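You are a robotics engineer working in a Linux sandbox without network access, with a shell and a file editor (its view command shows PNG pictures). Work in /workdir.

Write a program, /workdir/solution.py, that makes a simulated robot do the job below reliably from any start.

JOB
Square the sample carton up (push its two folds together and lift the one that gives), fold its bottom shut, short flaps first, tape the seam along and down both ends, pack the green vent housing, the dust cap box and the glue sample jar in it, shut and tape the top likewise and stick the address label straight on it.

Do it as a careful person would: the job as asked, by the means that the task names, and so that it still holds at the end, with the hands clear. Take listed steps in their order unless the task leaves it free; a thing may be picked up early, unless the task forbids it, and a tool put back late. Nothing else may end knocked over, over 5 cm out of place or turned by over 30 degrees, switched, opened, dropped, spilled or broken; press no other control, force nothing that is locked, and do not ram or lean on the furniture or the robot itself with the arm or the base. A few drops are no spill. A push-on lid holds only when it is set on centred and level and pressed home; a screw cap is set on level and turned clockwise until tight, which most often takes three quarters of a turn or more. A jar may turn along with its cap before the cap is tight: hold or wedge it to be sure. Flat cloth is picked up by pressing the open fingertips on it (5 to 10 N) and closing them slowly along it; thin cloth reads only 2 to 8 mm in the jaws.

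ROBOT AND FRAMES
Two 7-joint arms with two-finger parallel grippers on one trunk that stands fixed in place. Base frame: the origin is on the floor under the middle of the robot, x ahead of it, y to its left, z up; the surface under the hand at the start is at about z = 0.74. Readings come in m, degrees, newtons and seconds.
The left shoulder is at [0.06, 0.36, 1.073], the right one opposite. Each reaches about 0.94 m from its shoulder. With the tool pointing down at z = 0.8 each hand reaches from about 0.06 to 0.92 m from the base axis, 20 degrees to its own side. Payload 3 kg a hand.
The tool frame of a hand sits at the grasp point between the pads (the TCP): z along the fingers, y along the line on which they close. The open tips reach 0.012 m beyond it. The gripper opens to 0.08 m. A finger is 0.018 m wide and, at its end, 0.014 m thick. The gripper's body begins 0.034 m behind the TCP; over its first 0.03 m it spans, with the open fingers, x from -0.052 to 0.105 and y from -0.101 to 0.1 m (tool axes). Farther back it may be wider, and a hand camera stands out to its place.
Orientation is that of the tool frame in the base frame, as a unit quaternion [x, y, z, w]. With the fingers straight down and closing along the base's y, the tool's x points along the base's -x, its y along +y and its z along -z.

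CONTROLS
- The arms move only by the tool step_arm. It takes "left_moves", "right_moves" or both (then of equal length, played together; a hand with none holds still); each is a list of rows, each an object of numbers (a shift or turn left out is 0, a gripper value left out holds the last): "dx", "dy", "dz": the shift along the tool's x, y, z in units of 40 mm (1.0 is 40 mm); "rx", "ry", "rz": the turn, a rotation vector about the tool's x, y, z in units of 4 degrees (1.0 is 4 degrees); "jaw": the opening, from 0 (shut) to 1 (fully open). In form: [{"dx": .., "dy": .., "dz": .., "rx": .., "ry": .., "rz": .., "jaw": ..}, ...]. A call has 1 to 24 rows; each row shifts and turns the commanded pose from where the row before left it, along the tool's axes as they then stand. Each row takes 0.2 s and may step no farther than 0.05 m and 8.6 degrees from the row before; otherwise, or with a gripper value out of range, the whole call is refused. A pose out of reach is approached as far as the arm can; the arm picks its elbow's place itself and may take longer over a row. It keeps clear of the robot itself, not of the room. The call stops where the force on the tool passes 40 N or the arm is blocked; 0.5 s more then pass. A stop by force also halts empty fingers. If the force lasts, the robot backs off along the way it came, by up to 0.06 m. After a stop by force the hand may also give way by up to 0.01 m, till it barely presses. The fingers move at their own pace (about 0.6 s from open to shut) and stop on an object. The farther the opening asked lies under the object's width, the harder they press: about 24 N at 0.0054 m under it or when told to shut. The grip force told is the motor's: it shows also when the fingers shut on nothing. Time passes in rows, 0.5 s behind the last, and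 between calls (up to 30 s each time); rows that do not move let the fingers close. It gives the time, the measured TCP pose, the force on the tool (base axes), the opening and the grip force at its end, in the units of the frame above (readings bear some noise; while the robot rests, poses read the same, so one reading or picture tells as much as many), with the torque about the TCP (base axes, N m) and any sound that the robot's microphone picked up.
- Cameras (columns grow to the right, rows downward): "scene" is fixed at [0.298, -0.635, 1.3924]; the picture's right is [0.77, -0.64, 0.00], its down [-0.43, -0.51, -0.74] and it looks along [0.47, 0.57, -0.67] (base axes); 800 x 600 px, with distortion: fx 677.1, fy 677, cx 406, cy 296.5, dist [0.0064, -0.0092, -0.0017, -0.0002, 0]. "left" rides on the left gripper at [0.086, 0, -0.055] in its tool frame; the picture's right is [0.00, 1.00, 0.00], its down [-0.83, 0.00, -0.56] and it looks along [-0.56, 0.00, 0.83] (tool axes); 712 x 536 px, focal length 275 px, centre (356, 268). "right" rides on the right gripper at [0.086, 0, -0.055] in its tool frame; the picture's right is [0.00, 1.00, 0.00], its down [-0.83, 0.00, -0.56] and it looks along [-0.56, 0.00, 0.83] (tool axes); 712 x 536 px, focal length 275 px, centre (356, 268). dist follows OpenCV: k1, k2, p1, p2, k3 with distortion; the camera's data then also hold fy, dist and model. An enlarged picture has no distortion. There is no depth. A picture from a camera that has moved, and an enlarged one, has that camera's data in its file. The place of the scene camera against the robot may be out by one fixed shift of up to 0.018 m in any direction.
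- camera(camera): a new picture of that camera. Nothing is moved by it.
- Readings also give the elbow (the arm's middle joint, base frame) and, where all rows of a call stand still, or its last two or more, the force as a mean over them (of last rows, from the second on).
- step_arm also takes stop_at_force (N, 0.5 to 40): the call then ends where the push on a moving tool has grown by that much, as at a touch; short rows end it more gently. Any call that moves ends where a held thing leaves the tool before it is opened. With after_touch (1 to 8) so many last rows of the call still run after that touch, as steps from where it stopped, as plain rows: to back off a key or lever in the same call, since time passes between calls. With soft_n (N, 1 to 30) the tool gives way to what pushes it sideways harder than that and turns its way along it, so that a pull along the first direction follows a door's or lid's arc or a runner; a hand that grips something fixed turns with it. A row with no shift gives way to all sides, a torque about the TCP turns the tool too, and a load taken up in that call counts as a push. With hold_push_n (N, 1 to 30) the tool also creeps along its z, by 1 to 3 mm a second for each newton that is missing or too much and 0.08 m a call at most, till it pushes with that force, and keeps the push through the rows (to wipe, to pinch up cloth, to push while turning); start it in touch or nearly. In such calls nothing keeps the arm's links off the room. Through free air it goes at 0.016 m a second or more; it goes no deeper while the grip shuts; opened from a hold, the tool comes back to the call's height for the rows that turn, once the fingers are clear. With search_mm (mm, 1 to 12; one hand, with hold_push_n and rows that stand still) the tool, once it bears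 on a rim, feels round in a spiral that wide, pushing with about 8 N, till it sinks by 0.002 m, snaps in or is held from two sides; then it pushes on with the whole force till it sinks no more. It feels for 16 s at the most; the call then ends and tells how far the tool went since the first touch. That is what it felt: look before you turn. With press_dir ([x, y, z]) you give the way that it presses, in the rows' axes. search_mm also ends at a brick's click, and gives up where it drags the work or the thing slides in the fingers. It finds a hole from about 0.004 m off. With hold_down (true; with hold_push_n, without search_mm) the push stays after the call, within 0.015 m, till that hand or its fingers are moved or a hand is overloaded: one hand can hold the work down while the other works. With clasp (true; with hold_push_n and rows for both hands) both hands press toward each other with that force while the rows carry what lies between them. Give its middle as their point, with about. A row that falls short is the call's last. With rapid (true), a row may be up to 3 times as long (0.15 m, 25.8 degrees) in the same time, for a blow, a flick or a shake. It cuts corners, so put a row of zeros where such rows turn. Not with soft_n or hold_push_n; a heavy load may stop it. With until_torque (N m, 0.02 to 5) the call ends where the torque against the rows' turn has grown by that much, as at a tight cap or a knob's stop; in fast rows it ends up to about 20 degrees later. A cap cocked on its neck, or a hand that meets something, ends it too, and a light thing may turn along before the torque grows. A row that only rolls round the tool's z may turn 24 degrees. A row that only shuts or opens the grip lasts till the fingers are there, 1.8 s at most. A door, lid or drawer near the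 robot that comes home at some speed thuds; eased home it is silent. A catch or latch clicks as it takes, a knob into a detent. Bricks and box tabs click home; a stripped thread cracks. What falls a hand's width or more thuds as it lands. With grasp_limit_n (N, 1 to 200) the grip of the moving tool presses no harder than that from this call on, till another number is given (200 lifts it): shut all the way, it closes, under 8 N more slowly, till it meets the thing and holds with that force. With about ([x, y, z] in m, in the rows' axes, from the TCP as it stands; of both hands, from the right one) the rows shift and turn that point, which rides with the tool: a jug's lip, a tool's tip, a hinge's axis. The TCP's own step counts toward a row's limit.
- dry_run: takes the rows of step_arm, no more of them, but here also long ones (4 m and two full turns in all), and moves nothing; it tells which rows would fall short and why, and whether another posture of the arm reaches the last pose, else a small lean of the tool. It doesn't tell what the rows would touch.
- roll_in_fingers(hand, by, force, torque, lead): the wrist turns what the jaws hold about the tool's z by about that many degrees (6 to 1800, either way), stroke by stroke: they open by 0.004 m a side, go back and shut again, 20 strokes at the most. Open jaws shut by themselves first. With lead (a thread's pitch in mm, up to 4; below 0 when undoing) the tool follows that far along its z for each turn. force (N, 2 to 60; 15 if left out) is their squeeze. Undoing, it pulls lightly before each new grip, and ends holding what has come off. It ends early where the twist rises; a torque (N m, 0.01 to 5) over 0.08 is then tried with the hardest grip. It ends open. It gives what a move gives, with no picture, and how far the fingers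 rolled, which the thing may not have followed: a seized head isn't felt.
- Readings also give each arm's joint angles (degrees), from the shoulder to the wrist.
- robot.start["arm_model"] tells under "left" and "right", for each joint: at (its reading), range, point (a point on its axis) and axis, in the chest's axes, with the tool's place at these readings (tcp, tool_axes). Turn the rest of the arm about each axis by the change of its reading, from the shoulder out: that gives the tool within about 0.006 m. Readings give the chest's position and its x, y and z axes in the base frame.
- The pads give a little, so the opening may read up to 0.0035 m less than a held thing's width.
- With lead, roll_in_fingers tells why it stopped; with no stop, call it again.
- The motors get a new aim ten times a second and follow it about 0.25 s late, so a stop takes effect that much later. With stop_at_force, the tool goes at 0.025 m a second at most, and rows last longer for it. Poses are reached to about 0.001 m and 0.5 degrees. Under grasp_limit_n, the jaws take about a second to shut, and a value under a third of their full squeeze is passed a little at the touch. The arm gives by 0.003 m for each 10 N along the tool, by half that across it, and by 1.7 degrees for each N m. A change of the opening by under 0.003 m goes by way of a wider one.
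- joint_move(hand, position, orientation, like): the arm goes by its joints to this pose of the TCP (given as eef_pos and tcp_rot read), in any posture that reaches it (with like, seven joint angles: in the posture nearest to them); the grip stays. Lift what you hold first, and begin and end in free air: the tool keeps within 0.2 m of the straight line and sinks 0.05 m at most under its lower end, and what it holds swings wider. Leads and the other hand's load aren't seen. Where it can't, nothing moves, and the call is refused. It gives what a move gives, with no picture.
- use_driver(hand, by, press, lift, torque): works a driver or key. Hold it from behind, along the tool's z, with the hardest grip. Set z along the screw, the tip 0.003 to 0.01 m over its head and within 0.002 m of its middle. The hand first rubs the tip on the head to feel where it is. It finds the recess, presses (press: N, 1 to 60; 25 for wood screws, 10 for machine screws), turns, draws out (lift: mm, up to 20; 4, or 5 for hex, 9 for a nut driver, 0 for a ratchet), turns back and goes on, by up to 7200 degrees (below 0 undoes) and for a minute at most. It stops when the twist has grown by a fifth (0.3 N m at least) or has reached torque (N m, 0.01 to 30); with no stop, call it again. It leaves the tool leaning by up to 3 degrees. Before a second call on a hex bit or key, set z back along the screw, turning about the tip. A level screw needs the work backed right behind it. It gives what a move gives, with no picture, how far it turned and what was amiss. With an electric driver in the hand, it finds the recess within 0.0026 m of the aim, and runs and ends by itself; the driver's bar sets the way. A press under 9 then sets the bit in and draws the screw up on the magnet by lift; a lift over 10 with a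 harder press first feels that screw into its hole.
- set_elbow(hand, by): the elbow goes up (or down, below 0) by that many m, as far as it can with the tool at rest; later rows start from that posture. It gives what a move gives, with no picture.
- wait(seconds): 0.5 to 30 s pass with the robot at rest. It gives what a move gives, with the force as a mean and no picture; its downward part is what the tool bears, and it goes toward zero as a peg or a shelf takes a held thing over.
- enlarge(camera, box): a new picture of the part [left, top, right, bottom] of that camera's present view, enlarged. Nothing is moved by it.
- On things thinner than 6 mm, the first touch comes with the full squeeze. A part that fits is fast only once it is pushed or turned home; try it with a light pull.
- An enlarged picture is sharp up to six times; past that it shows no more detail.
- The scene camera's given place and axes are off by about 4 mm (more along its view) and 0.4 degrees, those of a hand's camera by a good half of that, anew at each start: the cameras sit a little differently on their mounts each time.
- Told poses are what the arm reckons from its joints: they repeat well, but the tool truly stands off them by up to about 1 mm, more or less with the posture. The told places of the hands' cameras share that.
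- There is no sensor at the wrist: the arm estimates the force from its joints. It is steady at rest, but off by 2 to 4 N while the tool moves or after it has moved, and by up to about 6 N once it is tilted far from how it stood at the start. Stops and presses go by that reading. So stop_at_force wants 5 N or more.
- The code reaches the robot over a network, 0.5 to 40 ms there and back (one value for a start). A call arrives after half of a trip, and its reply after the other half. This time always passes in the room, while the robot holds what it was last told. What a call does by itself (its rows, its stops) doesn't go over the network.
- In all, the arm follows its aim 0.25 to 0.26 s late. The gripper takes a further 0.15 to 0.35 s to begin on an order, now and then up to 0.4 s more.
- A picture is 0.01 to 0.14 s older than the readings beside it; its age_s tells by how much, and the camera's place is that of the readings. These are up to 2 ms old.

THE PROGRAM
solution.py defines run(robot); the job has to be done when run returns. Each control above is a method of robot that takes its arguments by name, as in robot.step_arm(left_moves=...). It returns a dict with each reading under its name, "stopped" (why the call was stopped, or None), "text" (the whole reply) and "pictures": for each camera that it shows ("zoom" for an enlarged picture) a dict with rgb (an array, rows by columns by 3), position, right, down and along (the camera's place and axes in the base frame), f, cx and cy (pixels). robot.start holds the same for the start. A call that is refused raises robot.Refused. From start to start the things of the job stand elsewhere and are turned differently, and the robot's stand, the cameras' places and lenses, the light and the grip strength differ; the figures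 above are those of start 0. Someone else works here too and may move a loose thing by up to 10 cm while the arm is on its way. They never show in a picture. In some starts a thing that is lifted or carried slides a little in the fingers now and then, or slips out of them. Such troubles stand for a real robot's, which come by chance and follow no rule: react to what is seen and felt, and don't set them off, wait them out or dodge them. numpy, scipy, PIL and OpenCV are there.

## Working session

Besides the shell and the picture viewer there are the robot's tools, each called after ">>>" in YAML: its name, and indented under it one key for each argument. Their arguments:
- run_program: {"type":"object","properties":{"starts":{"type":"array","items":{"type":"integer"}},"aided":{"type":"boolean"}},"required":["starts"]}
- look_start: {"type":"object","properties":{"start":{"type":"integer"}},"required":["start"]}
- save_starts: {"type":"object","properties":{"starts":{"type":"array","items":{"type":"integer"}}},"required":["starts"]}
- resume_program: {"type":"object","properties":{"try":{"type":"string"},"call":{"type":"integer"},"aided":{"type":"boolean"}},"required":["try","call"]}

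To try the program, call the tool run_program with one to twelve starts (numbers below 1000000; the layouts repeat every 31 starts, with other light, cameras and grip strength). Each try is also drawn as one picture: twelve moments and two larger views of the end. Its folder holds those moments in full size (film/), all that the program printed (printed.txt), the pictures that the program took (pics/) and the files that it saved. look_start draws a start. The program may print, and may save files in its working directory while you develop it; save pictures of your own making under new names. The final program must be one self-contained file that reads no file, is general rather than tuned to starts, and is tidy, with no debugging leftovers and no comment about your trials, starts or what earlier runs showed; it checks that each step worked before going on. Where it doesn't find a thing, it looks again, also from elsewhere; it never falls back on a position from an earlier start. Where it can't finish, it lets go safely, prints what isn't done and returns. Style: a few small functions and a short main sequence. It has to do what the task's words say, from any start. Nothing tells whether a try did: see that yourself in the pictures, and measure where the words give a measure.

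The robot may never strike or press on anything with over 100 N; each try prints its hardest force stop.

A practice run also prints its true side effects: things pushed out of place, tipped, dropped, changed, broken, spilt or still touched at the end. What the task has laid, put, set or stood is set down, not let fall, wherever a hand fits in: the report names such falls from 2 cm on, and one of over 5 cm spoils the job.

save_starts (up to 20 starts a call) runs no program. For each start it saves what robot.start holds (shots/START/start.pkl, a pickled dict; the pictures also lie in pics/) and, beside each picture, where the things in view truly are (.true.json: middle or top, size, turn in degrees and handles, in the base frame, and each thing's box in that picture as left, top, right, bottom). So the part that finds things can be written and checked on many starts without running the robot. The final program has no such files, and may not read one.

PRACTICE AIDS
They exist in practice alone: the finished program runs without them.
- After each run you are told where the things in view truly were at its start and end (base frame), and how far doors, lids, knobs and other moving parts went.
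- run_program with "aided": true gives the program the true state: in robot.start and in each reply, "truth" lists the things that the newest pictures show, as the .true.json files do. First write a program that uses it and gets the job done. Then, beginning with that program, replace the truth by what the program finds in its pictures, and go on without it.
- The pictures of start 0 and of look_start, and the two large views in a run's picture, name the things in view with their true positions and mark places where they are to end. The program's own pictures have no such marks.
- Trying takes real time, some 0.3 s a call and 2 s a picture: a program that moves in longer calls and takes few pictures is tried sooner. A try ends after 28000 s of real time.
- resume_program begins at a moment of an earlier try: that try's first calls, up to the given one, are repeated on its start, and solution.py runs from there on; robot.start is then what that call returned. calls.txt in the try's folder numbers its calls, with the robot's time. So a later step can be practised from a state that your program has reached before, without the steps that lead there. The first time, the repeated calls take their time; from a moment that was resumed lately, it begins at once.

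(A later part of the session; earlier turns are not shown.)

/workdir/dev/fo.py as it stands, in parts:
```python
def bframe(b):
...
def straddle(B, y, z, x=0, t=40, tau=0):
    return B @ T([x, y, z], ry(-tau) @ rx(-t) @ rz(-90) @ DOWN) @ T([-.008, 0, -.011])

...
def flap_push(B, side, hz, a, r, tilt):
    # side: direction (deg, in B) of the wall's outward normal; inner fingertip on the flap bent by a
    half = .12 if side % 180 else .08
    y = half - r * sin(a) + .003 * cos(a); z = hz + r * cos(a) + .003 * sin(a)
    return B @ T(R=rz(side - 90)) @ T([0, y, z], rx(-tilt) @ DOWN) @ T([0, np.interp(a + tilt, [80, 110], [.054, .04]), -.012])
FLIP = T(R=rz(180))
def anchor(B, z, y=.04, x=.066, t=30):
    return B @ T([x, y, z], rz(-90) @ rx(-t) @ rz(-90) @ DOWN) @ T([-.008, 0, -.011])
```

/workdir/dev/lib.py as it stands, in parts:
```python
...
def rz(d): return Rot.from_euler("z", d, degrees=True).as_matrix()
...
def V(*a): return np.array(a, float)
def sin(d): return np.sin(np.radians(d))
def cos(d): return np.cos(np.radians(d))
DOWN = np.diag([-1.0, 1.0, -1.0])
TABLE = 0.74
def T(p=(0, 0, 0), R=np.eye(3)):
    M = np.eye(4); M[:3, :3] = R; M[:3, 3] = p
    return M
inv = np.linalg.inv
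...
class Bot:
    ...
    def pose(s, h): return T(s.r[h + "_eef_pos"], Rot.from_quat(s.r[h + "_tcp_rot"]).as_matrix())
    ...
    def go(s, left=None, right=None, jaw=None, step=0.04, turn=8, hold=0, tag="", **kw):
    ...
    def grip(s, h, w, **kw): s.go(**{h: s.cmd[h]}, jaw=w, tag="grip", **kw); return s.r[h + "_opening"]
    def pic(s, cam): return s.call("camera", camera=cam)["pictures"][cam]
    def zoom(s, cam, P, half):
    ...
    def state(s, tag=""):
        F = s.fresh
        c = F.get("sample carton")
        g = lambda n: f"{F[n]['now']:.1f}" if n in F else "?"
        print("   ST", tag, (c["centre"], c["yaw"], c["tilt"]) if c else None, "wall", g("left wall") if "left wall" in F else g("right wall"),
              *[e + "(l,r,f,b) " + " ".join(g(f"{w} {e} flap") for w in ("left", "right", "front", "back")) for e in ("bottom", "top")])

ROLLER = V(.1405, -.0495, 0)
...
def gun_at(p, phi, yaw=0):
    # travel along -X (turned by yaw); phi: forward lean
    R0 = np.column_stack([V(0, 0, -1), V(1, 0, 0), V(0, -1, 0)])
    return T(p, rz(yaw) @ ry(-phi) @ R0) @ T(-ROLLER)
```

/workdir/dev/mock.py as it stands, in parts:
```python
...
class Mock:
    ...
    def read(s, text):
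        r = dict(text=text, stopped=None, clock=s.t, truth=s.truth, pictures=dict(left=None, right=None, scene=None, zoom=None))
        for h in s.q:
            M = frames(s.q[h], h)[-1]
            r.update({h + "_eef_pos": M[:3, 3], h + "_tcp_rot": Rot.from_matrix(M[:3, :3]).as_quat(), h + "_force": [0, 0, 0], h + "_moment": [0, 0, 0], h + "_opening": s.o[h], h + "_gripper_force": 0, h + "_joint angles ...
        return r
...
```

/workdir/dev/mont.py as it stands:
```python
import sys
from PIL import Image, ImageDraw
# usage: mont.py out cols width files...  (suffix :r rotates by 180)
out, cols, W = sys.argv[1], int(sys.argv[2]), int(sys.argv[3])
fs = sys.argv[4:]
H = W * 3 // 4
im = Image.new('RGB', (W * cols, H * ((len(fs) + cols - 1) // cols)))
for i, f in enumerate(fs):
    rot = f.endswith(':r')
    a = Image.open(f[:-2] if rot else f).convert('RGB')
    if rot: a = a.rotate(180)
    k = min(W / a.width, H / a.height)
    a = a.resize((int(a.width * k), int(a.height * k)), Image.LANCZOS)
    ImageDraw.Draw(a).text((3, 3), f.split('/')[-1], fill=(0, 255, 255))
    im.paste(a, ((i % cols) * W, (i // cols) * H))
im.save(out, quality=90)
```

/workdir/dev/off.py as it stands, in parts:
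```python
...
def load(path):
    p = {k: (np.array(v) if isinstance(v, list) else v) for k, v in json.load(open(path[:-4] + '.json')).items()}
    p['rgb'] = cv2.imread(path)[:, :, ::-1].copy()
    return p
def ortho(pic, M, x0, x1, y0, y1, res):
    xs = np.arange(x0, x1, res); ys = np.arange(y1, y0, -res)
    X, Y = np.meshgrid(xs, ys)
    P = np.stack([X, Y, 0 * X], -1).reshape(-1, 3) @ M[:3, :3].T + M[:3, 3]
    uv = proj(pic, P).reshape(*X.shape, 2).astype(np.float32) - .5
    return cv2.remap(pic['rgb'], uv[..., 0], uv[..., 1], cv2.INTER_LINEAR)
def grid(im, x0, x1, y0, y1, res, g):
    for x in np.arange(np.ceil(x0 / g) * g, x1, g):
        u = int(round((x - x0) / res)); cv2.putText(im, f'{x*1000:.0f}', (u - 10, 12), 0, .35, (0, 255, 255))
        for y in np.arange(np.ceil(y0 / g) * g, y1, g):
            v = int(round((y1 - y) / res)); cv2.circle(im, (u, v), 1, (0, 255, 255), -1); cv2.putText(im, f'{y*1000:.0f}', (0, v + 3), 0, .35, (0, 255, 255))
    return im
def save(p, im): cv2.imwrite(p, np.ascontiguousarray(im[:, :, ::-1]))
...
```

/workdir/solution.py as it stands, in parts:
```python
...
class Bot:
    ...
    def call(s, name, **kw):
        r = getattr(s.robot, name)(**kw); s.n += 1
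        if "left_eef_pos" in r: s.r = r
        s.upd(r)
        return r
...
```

```bash
cd /workdir && ./pr 250 | sed -E 's/top\(.*//; s/ q\[[^]]*\]//' | tail -42; ./mo 3 520 -6
```

```text
runs/035_start17
 B [ 0.679 -0.162 0.871] 68.9
#3 194s r [ 765 -195 1118] e[-1 0 4] a0.1 F[0 0 2] o0.0218
#4 196s l [ 596 -130 967] e[0 0 1] a0.6 F[0 2 1] o0.0801
 ST ([0.648, -0.238, 0.871], -21.0, 90) wall 88.7 bottom(l,r,f,b) 94.0 96.6 90.5 90.6 
 [] [0.43, 0.42, 0.27]
#5 199s l [664 -88 951] e[-1 0 0] a0.6 F[-3 1 -2] o0.0801
#6 201s anchor l [664 -88 938] e[-1 -1 7] a0.2 F[-5 3 12] o0.0795
 ST ([0.648, -0.238, 0.871], -21.0, 90) wall 88.7 bottom(l,r,f,b) 94.0 96.6 90.5 90.5 
 [] [0.38, 0.33, 0.3]
#8 204s top r [ 672 -159 1118] e[0 1 3] a0.2 F[ 1 -1 7] o0.0218 heard: rip, rip, rip
 ST ([0.648, -0.238, 0.871], -21.0, 90) wall 88.7 bottom(l,r,f,b) 94.0 ? 90.5 90.6 
 [] [0.3, 0.29, 0.37]
#9 207s top r [ 480 -85 1094] e[0 0 1] a1.3 F[-1 -2 4] o0.0218 heard: rip, rip
 ST ([0.648, -0.238, 0.871], -21.0, 90) wall 88.7 bottom(l,r,f,b) 94.0 ? 90.5 90.6 
 [] [0.0, -0.38, 0.28]
#11 209s edge r [ 426 -63 1045] e[-1 1 1] a1.4 F[-6 4 4] o0.0218
 ST ([0.651, -0.238, 0.871], -21.0, 90) wall 88.7 bottom(l,r,f,b) 94.0 ? 90.5 90.5 
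 [] [0.3, -0.35, 0.37]
#12 212s down r [424 -62 992] e[-4 3 4] a4.1 F[-13 2 13] o0.0277
 ST ([0.681, -0.242, 0.871], -15.0, 90) wall 88.7 bottom(l,r,f,b) 94.1 ? 90.5 90.5 
 [] [-0.19, -1.86, 0.46]
#14 213s cut50 r [ 446 -71 1017] e[-3 3 6] a5.1 F[-16 3 19] o0.028
[-0.53, -2.3, 0.03]
#15 215s cut40 r [ 470 -80 1038] e[-4 3 9] a6.6 F[ 0 -2 -6] o0.0224 stopped in row 6 (right hand): the force on the tool passed its limit at 43 N (the readings are from after the
Traceback (most recent call last):
 File "solution.py", line 246, in run
 try: _run(robot)
 ~~~~^^^^^^^
 File "solution.py", line 239, in run
 b.go(right=at(.129 + max(0, .024 * cos(phi) - .0105 * sin(phi) - .0125), .13, phi), turn=3, hold=2, tag=f"cut{phi}"); print(b.r["right_moment"])
 ~~~~^^^^^^^^^^^^^^^^^^^^^^^^^^^^^^^^^^^^^^^^^^^^^^^^^^^^^^^^^^^^^^^^^^^^^^^^^^^^^^^^^^^^^^^^^^^^^^^^^^^^^^^^^^^^^^^^
 File "solution.py", line 77, in go
 if r["stopped"] and "as was asked" not in r["stopped"]: raise RuntimeError(r["stopped"])
 ^^^^^^^^^^^^^^^^^^^^^^^^^^^^^^^^
RuntimeError: stopped in row 6 (right hand): the force on the tool passed its limit at 43 N (the readings are from after the stop); the commanded pose is now the measured one
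```

View /workdir/v/m.jpg

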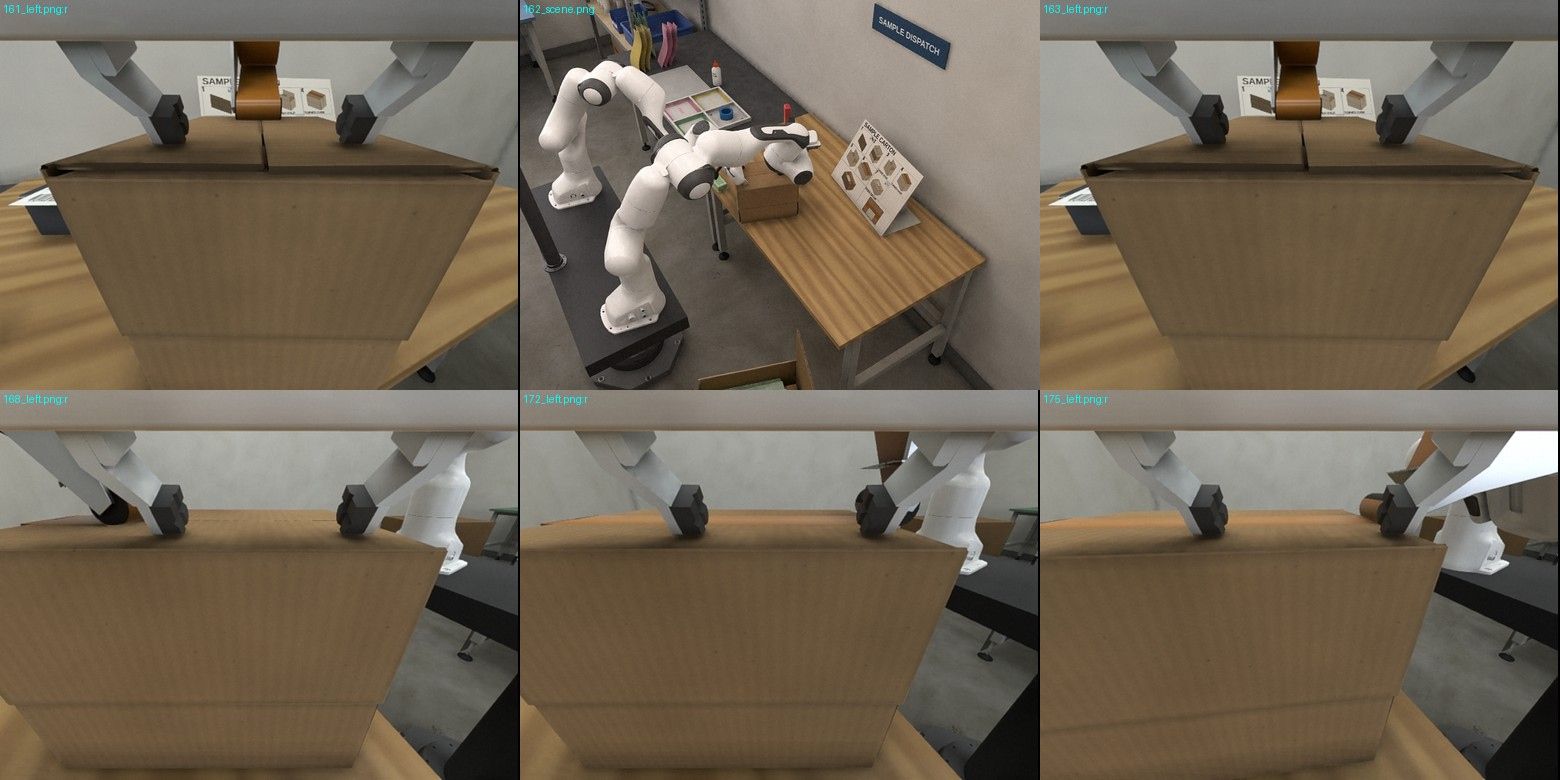

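```bash
cd /workdir && cat > /tmp/t.py <<'EOF'
exec(open('/workdir/dev/off.py').read())
B=T([.679,-.162,.74],rz(68.9))
M=B@T([.024,0,0],np.column_stack([V(0,1,0),V(0,0,1),V(1,0,0)]))
ims=[]
for n,y in ((168,-.06),(172,.11)):
    p=load(f'/workdir/runs/035_start17/pics/{n}_left.png')
    a=(y-.05,y+.05,.16,.24,.00015)
    ims.append(grid(ortho(p,M,*a),*a,.01)[:530,:660])
save('/workdir/v/m.jpg',np.hstack(ims))
EOF
python3 /tmp/t.py
```

```text
(no output)
```

View /workdir/v/m.jpg

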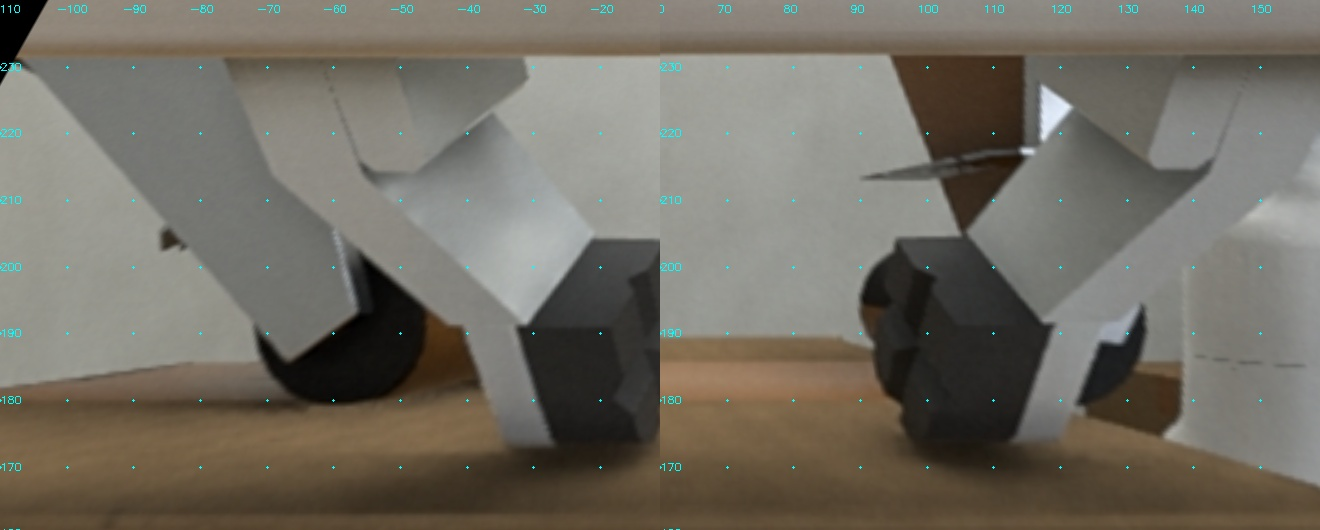

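```bash
cd /workdir && grep -n "" runs/035_start17/calls.txt | tail -9 | cut -c1-100; cat > dev/e2.py <<'EOF'

def run(robot):
    b = Bot(robot)
    b.pic("scene"); b.pic("left")
    B = bframe(b); hz = .178; hl = hz + .004
    yaw = np.degrees(np.arctan2(B[1, 0], B[0, 0])) - 90
    at = lambda y, z, phi, x=0: gun_at((B @ V(x, y, z, 1))[:3], phi, yaw) @ H
    def st():
        b.state(); print("   roller", np.round(1000 * (inv(B) @ b.pose("right") @ inv(H) @ np.r_[ROLLER, 1])[:3], 1), b.r["right_moment"])
    b.cmd = dict(left=anchor(B, hl - .004), right=at(.123, .194, 40))
    b.go(left=anchor(B, hl - .010), step=.006, hold=2, tag="anchor"); st()
    b.go(right=[at(.124 + .0125 * sin(a), .185 + .0105 * cos(a), 40 + a / 4.5) for a in range(15, 91, 15)], tag="edge"); st()
    b.go(right=[at(.135, .178, 60), at(.131, .172, 60)], hold=2, tag="down"); st()
    b.go(right=at(.131, .13, 60), step=.006, hold=2, tag="down"); st()
    b.pic("left")
    for phi in (50, 40, 34, 28, 20):
        b.go(right=at(.131 + max(0, .024 * cos(phi) - .0105 * sin(phi) - .0125), .13, phi), turn=3, hold=2, tag=f"cut{phi}"); print(b.r["right_moment"])
    b.pic("left")
    b.go(right=at(.17, .13, 20), step=.006, tag="away"); st()
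    b.go(left=[anchor(B, hl + .03), anchor(B, hl + .03, .15, .1)])
    b.pic("scene"); b.pic("left")
EOF
./mk dev/fo.py dev/e2.py
```

```text
130:130 201.2 s camera
131:131 204.3 s step_arm
132:132 207.2 s step_arm
133:133 207.2 s camera
134:134 209.0 s step_arm
135:135 211.7 s step_arm
136:136 211.7 s camera
137:137 213.4 s step_arm
138:138 215.0 s step_arm
```

>>> resume_program:
  try: "035_start17"
  call: 132
  aided: true

```text
start 17: the program ran to its end; ended at 225 s after 17 calls; force stops 0; side effects: lab gun is still touched; picture: runs/036_start17/film.png
truly, at the start (base frame, m): sample carton middle [0.687, -0.195, 0.742], turned -98.0 degrees; green vent housing middle [0.57, 0.078, 0.755], turned -88.0 degrees; sample carton inside top [0.643, -0.189, 0.823], turned -98.0 degrees; dust cap box middle [0.677, 0.145, 0.758], turned -1.0 degrees; glue sample jar middle [0.888, -0.111, 0.762], turned -27.0 degrees; address label middle [0.89, 0.084, 0.815], turned -110.0 degrees; sample carton back bottom flap middle [0.574, -0.341, 0.751], turned to 0.0 degrees (shut 90.0, open 0.0); sample carton right bottom flap middle [0.573, -0.381, 0.745], turned to -0.0 degrees (shut 90.0, open 0.0); sample carton back wall middle [0.665, -0.353, 0.751], turned to 178.0 degrees (shut 90.0, open 0.0); sample carton right wall middle [0.659, -0.393, 0.745], turned to 2.0 degrees (shut 90.0, open 0.0); sample carton front bottom flap middle [0.597, -0.182, 0.742], turned to 0.0 degrees (shut 90.0, open 0.0); sample carton left bottom flap middle [0.606, -0.143, 0.748], turned to 0.0 degrees (shut 90.0, open 0.0); sample carton back top flap middle [0.755, -0.366, 0.751], turned to 0.0 degrees (shut 90.0, open 0.0); sample carton right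 top flap middle [0.746, -0.405, 0.745], turned to -0.0 degrees (shut 90.0, open 0.0); sample carton left wall middle [0.693, -0.155, 0.748], turned to 2.0 degrees (shut 90.0, open 0.0); sample carton front top flap middle [0.778, -0.208, 0.742], turned to 0.0 degrees (shut 90.0, open 0.0)
truly, at the end (base frame, m): sample carton middle [0.65, -0.238, 0.871], turned -21.0 degrees; green vent housing middle [0.57, 0.078, 0.755], turned -88.0 degrees; sample carton inside top [0.679, -0.161, 0.916], turned -21.0 degrees; glue sample jar middle [0.888, -0.111, 0.762], turned -27.0 degrees; address label middle [0.89, 0.084, 0.815], turned -110.0 degrees; red tape gun middle [0.52, -0.099, 1.016], turned -23.0 degrees; sample carton left bottom flap middle [0.604, -0.134, 0.915], turned to 94.0 degrees (shut 90.0, open 0.0); sample carton left wall middle [0.566, -0.119, 0.871], turned to 88.8 degrees (shut 90.0, open 0.0); sample carton back bottom flap middle [0.696, -0.124, 0.922], turned to 90.6 degrees (shut 90.0, open 0.0); sample carton back wall middle [0.71, -0.086, 0.871], turned to 91.2 degrees (shut 90.0, open 0.0); sample carton front bottom flap middle [0.664, -0.2, 0.922], turned to 90.4 degrees (shut 90.0, open 0.0); sample carton left top flap middle [0.566, -0.119, 0.784], turned to -0.0 degrees (shut 90.0, open 0.0); sample carton back top flap middle [0.71, -0.086, 0.78], turned to 0.6 degrees (shut 90.0, open 0.0); sample carton right bottom flap middle [0.757, -0.19, 0.914], turned to 96.6 degrees (shut 90.0, open 0.0); sample carton front top flap middle [0.65, -0.237, 0.78], turned to 0.6 degrees (shut 90.0, open 0.0); sample carton right top flap middle [0.794, -0.205, 0.784], turned to -0.0 degrees (shut 90.0, open 0.0)
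truly, parts that move: sample carton back bottom flap turns from 90 (shut) to 0 (open) degrees: 0 at the start, 0 to 90.6 on the way, 90.6 at the end; sample carton right bottom flap turns from 90 (shut) to 0 (open) degrees: -0 at the start, -0 to 96.6 on the way, 96.6 at the end; sample carton back wall turns from 90 (shut) to 0 (open) degrees: 178 at the start, 91.2 to 178 on the way, 91.2 at the end; sample carton right wall turns from 90 (shut) to 0 (open) degrees: 2 at the start, 2 to 88.8 on the way, 88.8 at the end; sample carton front bottom flap turns from 90 (shut) to 0 (open) degrees: 0 at the start, 0 to 90.5 on the way, 90.4 at the end; sample carton left bottom flap turns from 90 (shut) to 0 (open) degrees: 0 at the start, 0 to 94 on the way, 94 at the end; sample carton back top flap turns from 90 (shut) to 0 (open) degrees: 0 at the start, -0.5 to 0.8 on the way, 0.6 at the end; sample carton right top flap turns from 90 (shut) to 0 (open) degrees: -0 at the start, -0 to -0 on the way, -0 at the end
```

```bash
cd /workdir && ./pr 250 | sed -E 's/top\(.*//; s/ q\[[^]]*\]//' | tail -42; ./mo 3 520 -3
```

```text
runs/036_start17
 B [ 0.679 -0.162 0.871] 68.9
#3 209s anchor l [664 -88 938] e[-1 0 12] a0.1 F[-8 5 22] o0.0798
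 ST ([0.648, -0.238, 0.871], -21.0, 90) wall 88.7 bottom(l,r,f,b) 94.0 96.6 90.5 90.6 
 roller [ -0. 119.3 197.3] [0.08, -0.45, 0.05]
#4 210s edge r [ 421 -63 1042] e[ 0 0 -1] a0.6 F[ 0 1 -4] o0.0218
 ST ([0.648, -0.238, 0.871], -21.0, 90) wall 88.7 bottom(l,r,f,b) 94.0 96.6 90.5 90.6 
 roller [ -1.3 137.4 182.4] [0.22, 0.38, 0.43]
#5 212s down r [ 424 -63 1029] e[-2 1 -2] a1.2 F[-6 1 -5] o0.0218 heard: rip
 ST ([0.65, -0.239, 0.871], -21.0, 90) wall 88.7 bottom(l,r,f,b) 94.0 96.6 90.5 90.6 
 roller [ 0.2 135.5 167.5] [0.76, 0.98, 0.36]
#6 214s down r [425 -64 986] e[-1 1 -2] a1.1 F[-6 2 -2] o0.0218 heard: rip
 ST ([0.65, -0.239, 0.871], -21.0, 90) wall 88.7 bottom(l,r,f,b) 94.0 96.6 90.5 90.6 
 roller [ -0.4 134.9 125.5] [0.34, 1.0, 0.39]
#8 216s cut50 r [ 446 -72 1009] e[-1 0 -2] a0.9 F[-7 0 -5] o0.0218
[0.55, 1.04, 0.12]
#9 218s cut40 r [ 470 -82 1027] e[-1 1 -2] a1.2 F[-7 2 -4] o0.0218 heard: snap
[0.42, 0.91, -0.04]
#10 219s cut34 r [ 484 -86 1038] e[-2 1 0] a1.0 F[-11 4 2] o0.0218
[0.32, 0.98, -0.04]
#11 220s cut28 r [ 497 -91 1046] e[-4 3 2] a1.3 F[-13 5 6] o0.0221
[0.56, 1.36, 0.06]
#12 222s cut20 r [ 518 -97 1055] e[-4 4 4] a1.5 F[-16 6 15] o0.0224
[0.73, 1.27, 0.17]
#14 224s away r [ 492 -90 1050] e[ 0 0 -1] a0.5 F[ 0 -2 -4] o0.0221
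 ST ([0.652, -0.238, 0.871], -21.0, 90) wall 88.8 bottom(l,r,f,b) 94.0 96.6 90.4 90.6 
 roller [ -1.2 168.4 129.1] [0.3, 0.13, 0.42]
#15 225s l [574 -16 967] e[-1 0 1] a0.5 F[-2 0 0] o0.0801
```

View /workdir/v/m.jpg

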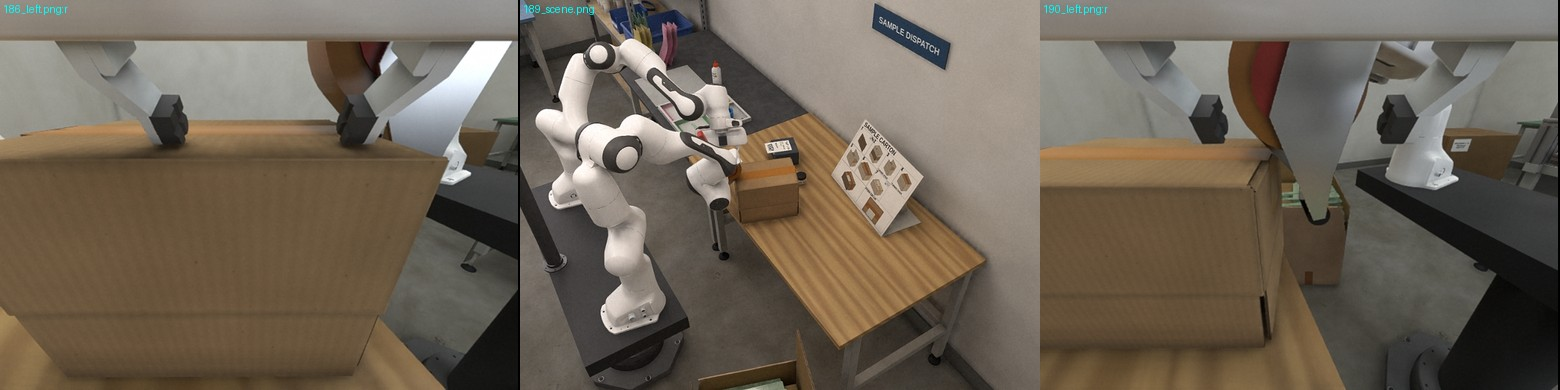

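```bash
cd /workdir; cat > dev/e2.py <<'EOF'

def run(robot):
    b = Bot(robot)
    b.pic("scene"); b.pic("left")
    B = T([.68,-.161,TABLE], rz(69)); hz = .178; hl = hz + .004
    yaw = -21
    at = lambda y, z, phi, x=0: gun_at((B @ V(x, y, z, 1))[:3], phi, yaw) @ H
    G = T([0.769, -0.662, 0.769], rz(-16))
    b.go(right=[at(.2, .15, 20), at(.2, .22, 10), at(.1, .22, 0, -.18), T([.62, -.52, 1.0], DOWN), T([0, 0, .06]) @ G @ H])
    b.go(right=T([0, 0, .01]) @ G @ H, step=.02)
    b.go(right=T([0, 0, -.002]) @ G @ H, step=.004, hold=2)
    b.grip("right", .06)
    b.go(right=T([0, 0, .1]) @ G @ H); b.pic("right"); print(b.T["red tape gun"])
    b.go(right=[T([.75, -.45, 1.05], rz(70) @ DOWN), B @ T([0, -.13, .24], rz(90) @ DOWN)], left=[anchor(B, hl + .08, .15, .1), straddle(B, .15, hl + .04, t=20)], jaw=.08)
    b.pic("right"); b.pic("left"); b.zoom("scene", [1.09, -.27, .88], .2)
EOF
./mk dev/fo.py dev/e2.py
```

```text
(no output)
```

>>> resume_program:
  try: "036_start17"
  call: 149
  aided: true

```text
start 17: the program ran to its end; ended at 244 s after 14 calls; force stops 0; side effects: none; picture: runs/037_start17/film.png
truly, at the start (base frame, m): sample carton middle [0.687, -0.195, 0.742], turned -98.0 degrees; green vent housing middle [0.57, 0.078, 0.755], turned -88.0 degrees; sample carton inside top [0.643, -0.189, 0.823], turned -98.0 degrees; dust cap box middle [0.677, 0.145, 0.758], turned -1.0 degrees; glue sample jar middle [0.888, -0.111, 0.762], turned -27.0 degrees; address label middle [0.89, 0.084, 0.815], turned -110.0 degrees; sample carton back bottom flap middle [0.574, -0.341, 0.751], turned to 0.0 degrees (shut 90.0, open 0.0); sample carton right bottom flap middle [0.573, -0.381, 0.745], turned to -0.0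 degrees (shut 90.0, open 0.0); sample carton back wall middle [0.665, -0.353, 0.751], turned to 178.0 degrees (shut 90.0, open 0.0); sample carton right wall middle [0.659, -0.393, 0.745], turned to 2.0 degrees (shut 90.0, open 0.0); sample carton front bottom flap middle [0.597, -0.182, 0.742], turned to 0.0 degrees (shut 90.0, open 0.0); sample carton left bottom flap middle [0.606, -0.143, 0.748], turned to 0.0 degrees (shut 90.0, open 0.0); sample carton back top flap middle [0.755, -0.366, 0.751], turned to 0.0 degrees (shut 90.0, open 0.0); sample carton right top flap middle [0.746, -0.405, 0.745], turned to -0.0 degrees (shut 90.0, open 0.0); sample carton left wall middle [0.693, -0.155, 0.748], turned to 2.0 degrees (shut 90.0, open 0.0); sample carton front top flap middle [0.778, -0.208, 0.742], turned to 0.0 degrees (shut 90.0, open 0.0)
truly, at the end (base frame, m): sample carton middle [0.65, -0.238, 0.871], turned -21.0 degrees; green vent housing middle [0.57, 0.078, 0.755], turned -88.0 degrees; sample carton inside top [0.679, -0.161, 0.916], turned -21.0 degrees; dust cap box middle [0.677, 0.145, 0.758], turned -1.0 degrees; glue sample jar middle [0.888, -0.111, 0.762], turned -27.0 degrees; address label middle [0.89, 0.084, 0.815], turned -110.0 degrees; sample carton right bottom flap middle [0.757, -0.19, 0.914], turned to 96.6 degrees (shut 90.0, open 0.0); sample carton left bottom flap middle [0.604, -0.134, 0.915], turned to 94.0 degrees (shut 90.0, open 0.0); sample carton right wall middle [0.794, -0.205, 0.871], turned to 88.8 degrees (shut 90.0, open 0.0); sample carton left wall middle [0.566, -0.119, 0.871], turned to 88.8 degrees (shut 90.0, open 0.0); sample carton back bottom flap middle [0.696, -0.124, 0.922], turned to 90.6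 degrees (shut 90.0, open 0.0); sample carton front bottom flap middle [0.664, -0.2, 0.922], turned to 90.4 degrees (shut 90.0, open 0.0); sample carton back wall middle [0.71, -0.086, 0.871], turned to 91.2 degrees (shut 90.0, open 0.0); sample carton left top flap middle [0.566, -0.119, 0.784], turned to -0.0 degrees (shut 90.0, open 0.0); sample carton right top flap middle [0.794, -0.205, 0.784], turned to -0.0 degrees (shut 90.0, open 0.0); sample carton back top flap middle [0.71, -0.086, 0.78], turned to 0.6 degrees (shut 90.0, open 0.0)
truly, parts that move: sample carton back bottom flap turns from 90 (shut) to 0 (open) degrees: 0 at the start, 0 to 90.6 on the way, 90.6 at the end; sample carton right bottom flap turns from 90 (shut) to 0 (open) degrees: -0 at the start, -0 to 96.6 on the way, 96.6 at the end; sample carton back wall turns from 90 (shut) to 0 (open) degrees: 178 at the start, 91.2 to 178 on the way, 91.2 at the end; sample carton right wall turns from 90 (shut) to 0 (open) degrees: 2 at the start, 2 to 88.8 on the way, 88.8 at the end; sample carton front bottom flap turns from 90 (shut) to 0 (open) degrees: 0 at the start, 0 to 90.5 on the way, 90.4 at the end; sample carton left bottom flap turns from 90 (shut) to 0 (open) degrees: 0 at the start, 0 to 94 on the way, 94 at the end; sample carton back top flap turns from 90 (shut) to 0 (open) degrees: 0 at the start, -0.5 to 0.8 on the way, 0.6 at the end; sample carton right top flap turns from 90 (shut) to 0 (open) degrees: -0 at the start, -0 to -0 on the way, -0 at the end
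```

```bash
cd /workdir && ./pr 250 | sed -E 's/top\(.*//; s/ q\[[^]]*\]//' | tail -42; R='left|right' ./mo 3 560 -3
```

```text
runs/037_start17
#3 231s r [ 612 -494 1015] e[ 0 0 -2] a0.5 F[ 0 1 -5] o0.0218
#4 233s r [ 726 -667 826] e[ 0 0 -3] a0.3 F[ 1 1 -5] o0.0218
#5 234s r [ 725 -666 776] e[-1 1 -3] a0.3 F[-2 0 -4] o0.0218
#6 236s r [ 726 -667 771] e[0 1 4] a0.1 F[-2 2 8] o0.0218
#7 238s grip r [ 726 -667 771] e[0 1 4] a0.3 F[0 2 0] o0.0599
#8 239s r [ 725 -667 865] e[-1 1 -4] a0.3 F[ 1 0 -2] o0.0599
{name: red tape gun, centre: [0.77, -0.662, 0.769], size: [0.307, 0.125, 0.058], yaw: -16.0, tilt: 0, foot_top_z: [0.74, 0.798], handles: [[0.675, -0.653, 0.769]]}
#10 244s l [ 544 -108 976] e[0 0 1] a0.3 F[0 0 3] o0.0801
#10 244s r [ 801 -208 980] e[0 0 0] a0.3 F[ 1 0 -2] o0.0798
```

View /workdir/v/m.jpg

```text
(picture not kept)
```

```bash
cd /workdir && ls runs/037_start17/pics/*.png && tail -2 runs/037_start17/calls.txt && python3 dev/mont.py v/m.jpg 1 700 runs/037_start17/pics/204_right.png:r
```

```text
runs/037_start17/pics/192_left.png
runs/037_start17/pics/193_scene.png
runs/037_start17/pics/194_left.png
runs/037_start17/pics/202_right.png
runs/037_start17/pics/204_right.png
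runs/037_start17/pics/205_left.png
runs/037_start17/pics/206_scene.png
runs/037_start17/pics/207_zoom.png
162 244.3 s camera
163 244.3 s enlarge
```

View /workdir/v/m.jpg

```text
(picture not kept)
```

```bash
cd /workdir && sed -n '/^def run/,/^_run/p' runs/030_start17/solution.py | sed '$d' | python3 -c "
import sys
s=sys.stdin.read()
s=s[:s.index('    for a0, a1 in')]
s=s.replace('left=[push(1, a) for a in aa]','left=[push(1, min(a, 118)) for a in aa]')
s+='''    sweep(0, 60)
    for w in (0, 5, 15, 30, 60):
        sweep(50, 135)
        for k in range(w // 30): b.call('wait', seconds=30)
        if w % 30: b.call('wait', seconds=w % 30)
        b.state('held %d' % w)
        sweep(135, 50)
    b.call('wait', seconds=30); b.state('free 30')
'''
open('dev/e2.py','w').write(s)"; ./mk dev/fo.py dev/e2.py
```

```text
(no output)
```

>>> resume_program:
  try: "022_start17"
  call: 67
  aided: true

```text
start 17: the program ran to its end; ended at 309 s after 23 calls; force stops 0; side effects: none; picture: runs/038_start17/film.png
truly, at the start (base frame, m): sample carton middle [0.687, -0.195, 0.742], turned -98.0 degrees; green vent housing middle [0.57, 0.078, 0.755], turned -88.0 degrees; sample carton inside top [0.643, -0.189, 0.823], turned -98.0 degrees; dust cap box middle [0.677, 0.145, 0.758], turned -1.0 degrees; glue sample jar middle [0.888, -0.111, 0.762], turned -27.0 degrees; address label middle [0.89, 0.084, 0.815], turned -110.0 degrees; sample carton back bottom flap middle [0.574, -0.341, 0.751], turned to 0.0 degrees (shut 90.0, open 0.0); sample carton right bottom flap middle [0.573, -0.381, 0.745], turned to -0.0 degrees (shut 90.0, open 0.0); sample carton back wall middle [0.665, -0.353, 0.751], turned to 178.0 degrees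 (shut 90.0, open 0.0); sample carton right wall middle [0.659, -0.393, 0.745], turned to 2.0 degrees (shut 90.0, open 0.0); sample carton front bottom flap middle [0.597, -0.182, 0.742], turned to 0.0 degrees (shut 90.0, open 0.0); sample carton left bottom flap middle [0.606, -0.143, 0.748], turned to 0.0 degrees (shut 90.0, open 0.0); sample carton back top flap middle [0.755, -0.366, 0.751], turned to 0.0 degrees (shut 90.0, open 0.0); sample carton right top flap middle [0.746, -0.405, 0.745], turned to -0.0 degrees (shut 90.0, open 0.0); sample carton left wall middle [0.693, -0.155, 0.748], turned to 2.0 degrees (shut 90.0, open 0.0); sample carton front top flap middle [0.778, -0.208, 0.742], turned to 0.0 degrees (shut 90.0, open 0.0)
truly, at the end (base frame, m): sample carton middle [0.649, -0.236, 0.871], turned -22.0 degrees; green vent housing middle [0.57, 0.078, 0.755], turned -88.0 degrees; sample carton inside top [0.679, -0.16, 0.916], turned -22.0 degrees; dust cap box middle [0.677, 0.145, 0.758], turned -1.0 degrees; glue sample jar middle [0.888, -0.111, 0.762], turned -27.0 degrees; address label middle [0.89, 0.084, 0.815], turned -110.0 degrees; sample carton left bottom flap middle [0.603, -0.13, 0.935], turned to 65.7 degrees (shut 90.0, open 0.0); sample carton right bottom flap middle [0.759, -0.191, 0.928], turned to 76.0 degrees (shut 90.0, open 0.0); sample carton right wall middle [0.795, -0.206, 0.871], turned to 88.0 degrees (shut 90.0, open 0.0); sample carton left wall middle [0.569, -0.115, 0.871], turned to 88.0 degrees (shut 90.0, open 0.0); sample carton back bottom flap middle [0.715, -0.086, 0.963], turned to 0.0 degrees (shut 90.0, open 0.0); sample carton front bottom flap middle [0.649, -0.236, 0.963], turned to 0.0 degrees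 (shut 90.0, open 0.0); sample carton right top flap middle [0.795, -0.207, 0.784], turned to -0.0 degrees (shut 90.0, open 0.0); sample carton left top flap middle [0.569, -0.115, 0.784], turned to -0.0 degrees (shut 90.0, open 0.0); sample carton back wall middle [0.715, -0.086, 0.871], turned to 92.0 degrees (shut 90.0, open 0.0); sample carton back top flap middle [0.715, -0.087, 0.78], turned to 1.1 degrees (shut 90.0, open 0.0)
truly, parts that move: sample carton back bottom flap turns from 90 (shut) to 0 (open) degrees: 0 at the start, 0 to 0 on the way, 0 at the end; sample carton right bottom flap turns from 90 (shut) to 0 (open) degrees: -0 at the start, -0 to 125.9 on the way, 76 at the end; sample carton back wall turns from 90 (shut) to 0 (open) degrees: 178 at the start, 90.2 to 178 on the way, 92 at the end; sample carton right wall turns from 90 (shut) to 0 (open) degrees: 2 at the start, 2 to 89.8 on the way, 88 at the end; sample carton front bottom flap turns from 90 (shut) to 0 (open) degrees: 0 at the start, 0 to 0.1 on the way, 0 at the end; sample carton left bottom flap turns from 90 (shut) to 0 (open) degrees: 0 at the start, 0 to 109.7 on the way, 65.7 at the end; sample carton back top flap turns from 90 (shut) to 0 (open) degrees: 0 at the start, 0 to 1.5 on the way, 1.1 at the end; sample carton right top flap turns from 90 (shut) to 0 (open) degrees: -0 at the start, -0 to -0 on the way, -0 at the end
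```

```bash
cd /workdir && ./pr 250 | grep ST | sed -E 's/top\(.*//; s/\(\[.*90\)//'
```

```text
 ST  wall 89.8 bottom(l,r,f,b) 8.7 8.4 0.1 0.0 
 ST  wall 89.8 bottom(l,r,f,b) 54.7 54.3 0.0 0.0 
 ST  wall 89.8 bottom(l,r,f,b) 103.7 123.9 0.0 0.0 
 ST held 0  wall 89.8 bottom(l,r,f,b) 103.7 123.9 0.0 0.0 
 ST  wall 89.6 bottom(l,r,f,b) 56.4 65.5 0.0 0.0 
 ST  wall 89.3 bottom(l,r,f,b) 106.8 123.9 0.0 0.0 
 ST held 5  wall 89.3 bottom(l,r,f,b) 107.2 124.4 0.0 0.0 
 ST  wall 89.2 bottom(l,r,f,b) 63.6 74.0 0.0 0.0 
 ST  wall 89.2 bottom(l,r,f,b) 108.5 124.6 0.0 0.0 
 ST held 15  wall 89.2 bottom(l,r,f,b) 108.5 124.6 0.0 0.0 
 ST  wall 89.3 bottom(l,r,f,b) 64.8 75.2 0.0 0.0 
 ST  wall 88.8 bottom(l,r,f,b) 108.5 124.9 0.0 0.0 
 ST held 30  wall 88.8 bottom(l,r,f,b) 108.6 124.9 0.0 0.0 
 ST  wall 88.4 bottom(l,r,f,b) 64.9 75.4 0.0 0.0 
 ST  wall 88.2 bottom(l,r,f,b) 109.7 125.9 0.0 0.0 
 ST held 60  wall 88.1 bottom(l,r,f,b) 109.7 125.9 0.0 0.0 
 ST  wall 88.0 bottom(l,r,f,b) 65.7 76.0 0.0 0.0 
 ST free 30  wall 88.0 bottom(l,r,f,b) 65.7 76.0 0.0 0.0 
```

```bash
cd /workdir; cat > dev/e2.py <<'EOF'

def run(robot):
    b = Bot(robot)
    b.pic("scene"); b.pic("right")
    hz = .178; hl = hz + .004; up = T([0, 0, .08])
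    for top in (138, 144, 149, 154):
        B = bframe(b)
        short = lambda a: {h: flap_push(B, s, hz, a, .028, np.interp(a, [10, 80, 120], [0, 10, 5])) @ F for h, s, F in (("left", 90, np.eye(4)), ("right", 270, FLIP))}
        side = lambda a, r=.05: {h: flap_push(B, s, hl, a, r, np.interp(a, [0, 60], [5, 22])) @ F for h, s, F in (("left", 0, np.eye(4)), ("right", 180, FLIP))}
        path = lambda f, aa: {h: [f(a)[h] for a in aa] for h in ("left", "right")}
        lift = lambda d: {h: up @ M for h, M in d.items()}
        via = dict(left=T([.6, .05, 1.04], rz(20) @ DOWN), right=T([.75, -.36, 1.04], rz(20) @ DOWN))
        b.go(**lift(short(50))); b.go(**short(50))
        b.go(**path(short, np.linspace(50, top, 14))); b.call("wait", seconds=9); b.state("held")
        b.go(**path(short, np.linspace(top, 50, 8))); b.go(**lift(short(50))); b.state("rest")
        B = bframe(b)
        b.go(**via); b.go(**lift(side(-15))); b.go(**side(-15))
        b.go(**path(side, range(0, 35, 3)), hold=4, tag="long"); b.state("long")
        b.go(**side(-15)); b.state("back"); b.go(**lift(side(-15))); b.go(**via)
EOF
./mk dev/fo.py dev/e2.py
```

```text
(no output)
```

>>> resume_program:
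  try: "038_start17"
  call: 78
  aided: true

```text
start 17: the program ran to its end; ended at 144 s after 3 calls; force stops 0; side effects: none; picture: runs/039_start17/film.png
truly, at the start (base frame, m): sample carton middle [0.687, -0.195, 0.742], turned -98.0 degrees; green vent housing middle [0.57, 0.078, 0.755], turned -88.0 degrees; sample carton inside top [0.643, -0.189, 0.823], turned -98.0 degrees; dust cap box middle [0.677, 0.145, 0.758], turned -1.0 degrees; glue sample jar middle [0.888, -0.111, 0.762], turned -27.0 degrees; address label middle [0.89, 0.084, 0.815], turned -110.0 degrees; sample carton back bottom flap middle [0.574, -0.341, 0.751], turned to 0.0 degrees (shut 90.0, open 0.0); sample carton right bottom flap middle [0.573, -0.381, 0.745], turned to -0.0 degrees (shut 90.0, open 0.0); sample carton back wall middle [0.665, -0.353, 0.751], turned to 178.0 degrees (shut 90.0, open 0.0); sample carton right wall middle [0.659, -0.393, 0.745], turned to 2.0 degrees (shut 90.0, open 0.0); sample carton front bottom flap middle [0.597, -0.182, 0.742], turned to 0.0 degrees (shut 90.0, open 0.0); sample carton left bottom flap middle [0.606, -0.143, 0.748], turned to 0.0 degrees (shut 90.0, open 0.0); sample carton back top flap middle [0.755, -0.366, 0.751], turned to 0.0 degrees (shut 90.0, open 0.0); sample carton right top flap middle [0.746, -0.405, 0.745], turned to -0.0 degrees (shut 90.0, open 0.0); sample carton left wall middle [0.693, -0.155, 0.748], turned to 2.0 degrees (shut 90.0, open 0.0); sample carton front top flap middle [0.778, -0.208, 0.742], turned to 0.0 degrees (shut 90.0, open 0.0)
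truly, at the end (base frame, m): sample carton middle [0.65, -0.236, 0.871], turned -22.0 degrees; green vent housing middle [0.57, 0.078, 0.755], turned -88.0 degrees; sample carton inside top [0.68, -0.16, 0.916], turned -22.0 degrees; dust cap box middle [0.677, 0.145, 0.758], turned -1.0 degrees; glue sample jar middle [0.888, -0.111, 0.762], turned -27.0 degrees; address label middle [0.89, 0.084, 0.815], turned -110.0 degrees; sample carton right bottom flap middle [0.758, -0.191, 0.929], turned to 74.0 degrees (shut 90.0, open 0.0); sample carton left bottom flap middle [0.602, -0.13, 0.936], turned to 63.3 degrees (shut 90.0, open 0.0); sample carton right wall middle [0.795, -0.205, 0.871], turned to 89.3 degrees (shut 90.0, open 0.0); sample carton left wall middle [0.568, -0.116, 0.871], turned to 89.3 degrees (shut 90.0, open 0.0); sample carton back bottom flap middle [0.712, -0.085, 0.963], turned to 0.0 degrees (shut 90.0, open 0.0); sample carton front bottom flap middle [0.65, -0.236, 0.963], turned to 0.0 degrees (shut 90.0, open 0.0); sample carton back wall middle [0.712, -0.085, 0.871], turned to 90.7 degrees (shut 90.0, open 0.0); sample carton right top flap middle [0.794, -0.206, 0.784], turned to -0.0 degrees (shut 90.0, open 0.0); sample carton left top flap middle [0.568, -0.116, 0.784], turned to -0.0 degrees (shut 90.0, open 0.0); sample carton back top flap middle [0.712, -0.086, 0.78], turned to 1.1 degrees (shut 90.0, open 0.0)
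truly, parts that move: sample carton back bottom flap turns from 90 (shut) to 0 (open) degrees: 0 at the start, 0 to 0 on the way, 0 at the end; sample carton right bottom flap turns from 90 (shut) to 0 (open) degrees: -0 at the start, -0 to 124.4 on the way, 74 at the end; sample carton back wall turns from 90 (shut) to 0 (open) degrees: 178 at the start, 90.2 to 178 on the way, 90.7 at the end; sample carton right wall turns from 90 (shut) to 0 (open) degrees: 2 at the start, 2 to 89.8 on the way, 89.3 at the end; sample carton front bottom flap turns from 90 (shut) to 0 (open) degrees: 0 at the start, 0 to 0.1 on the way, 0 at the end; sample carton left bottom flap turns from 90 (shut) to 0 (open) degrees: 0 at the start, 0 to 107.2 on the way, 63.3 at the end; sample carton back top flap turns from 90 (shut) to 0 (open) degrees: 0 at the start, 0 to 1.5 on the way, 1.1 at the end; sample carton right top flap turns from 90 (shut) to 0 (open) degrees: -0 at the start, -0 to -0 on the way, -0 at the end
```

```bash
cd /workdir && ./pr 250 | grep -E 'ST|long|rror' | sed -E 's/top\(.*//; s/\(\[.*90\)//; s/ q\[[^]]*\]//'
```

```text
 if "out of reach" in r["text"]: raise RuntimeError(r["text"][r["text"].index("out of reach"):][:500])
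RuntimeError: out of reach, approached as far as the arm can: row 3 (row 3: the arm is stretched; short by 0.017 m and 0.0 degrees)
```

```bash
cd /workdir && sed -i 's/lift(short(50))/outs/g; s/^        via = dict/        outs = dict(left=B @ T([0, .145, .28], DOWN), right=B @ T([0, -.145, .28], DOWN))\n        via = dict/' dev/e2.py && ./mk dev/fo.py dev/e2.py
```

```text
(no output)
```

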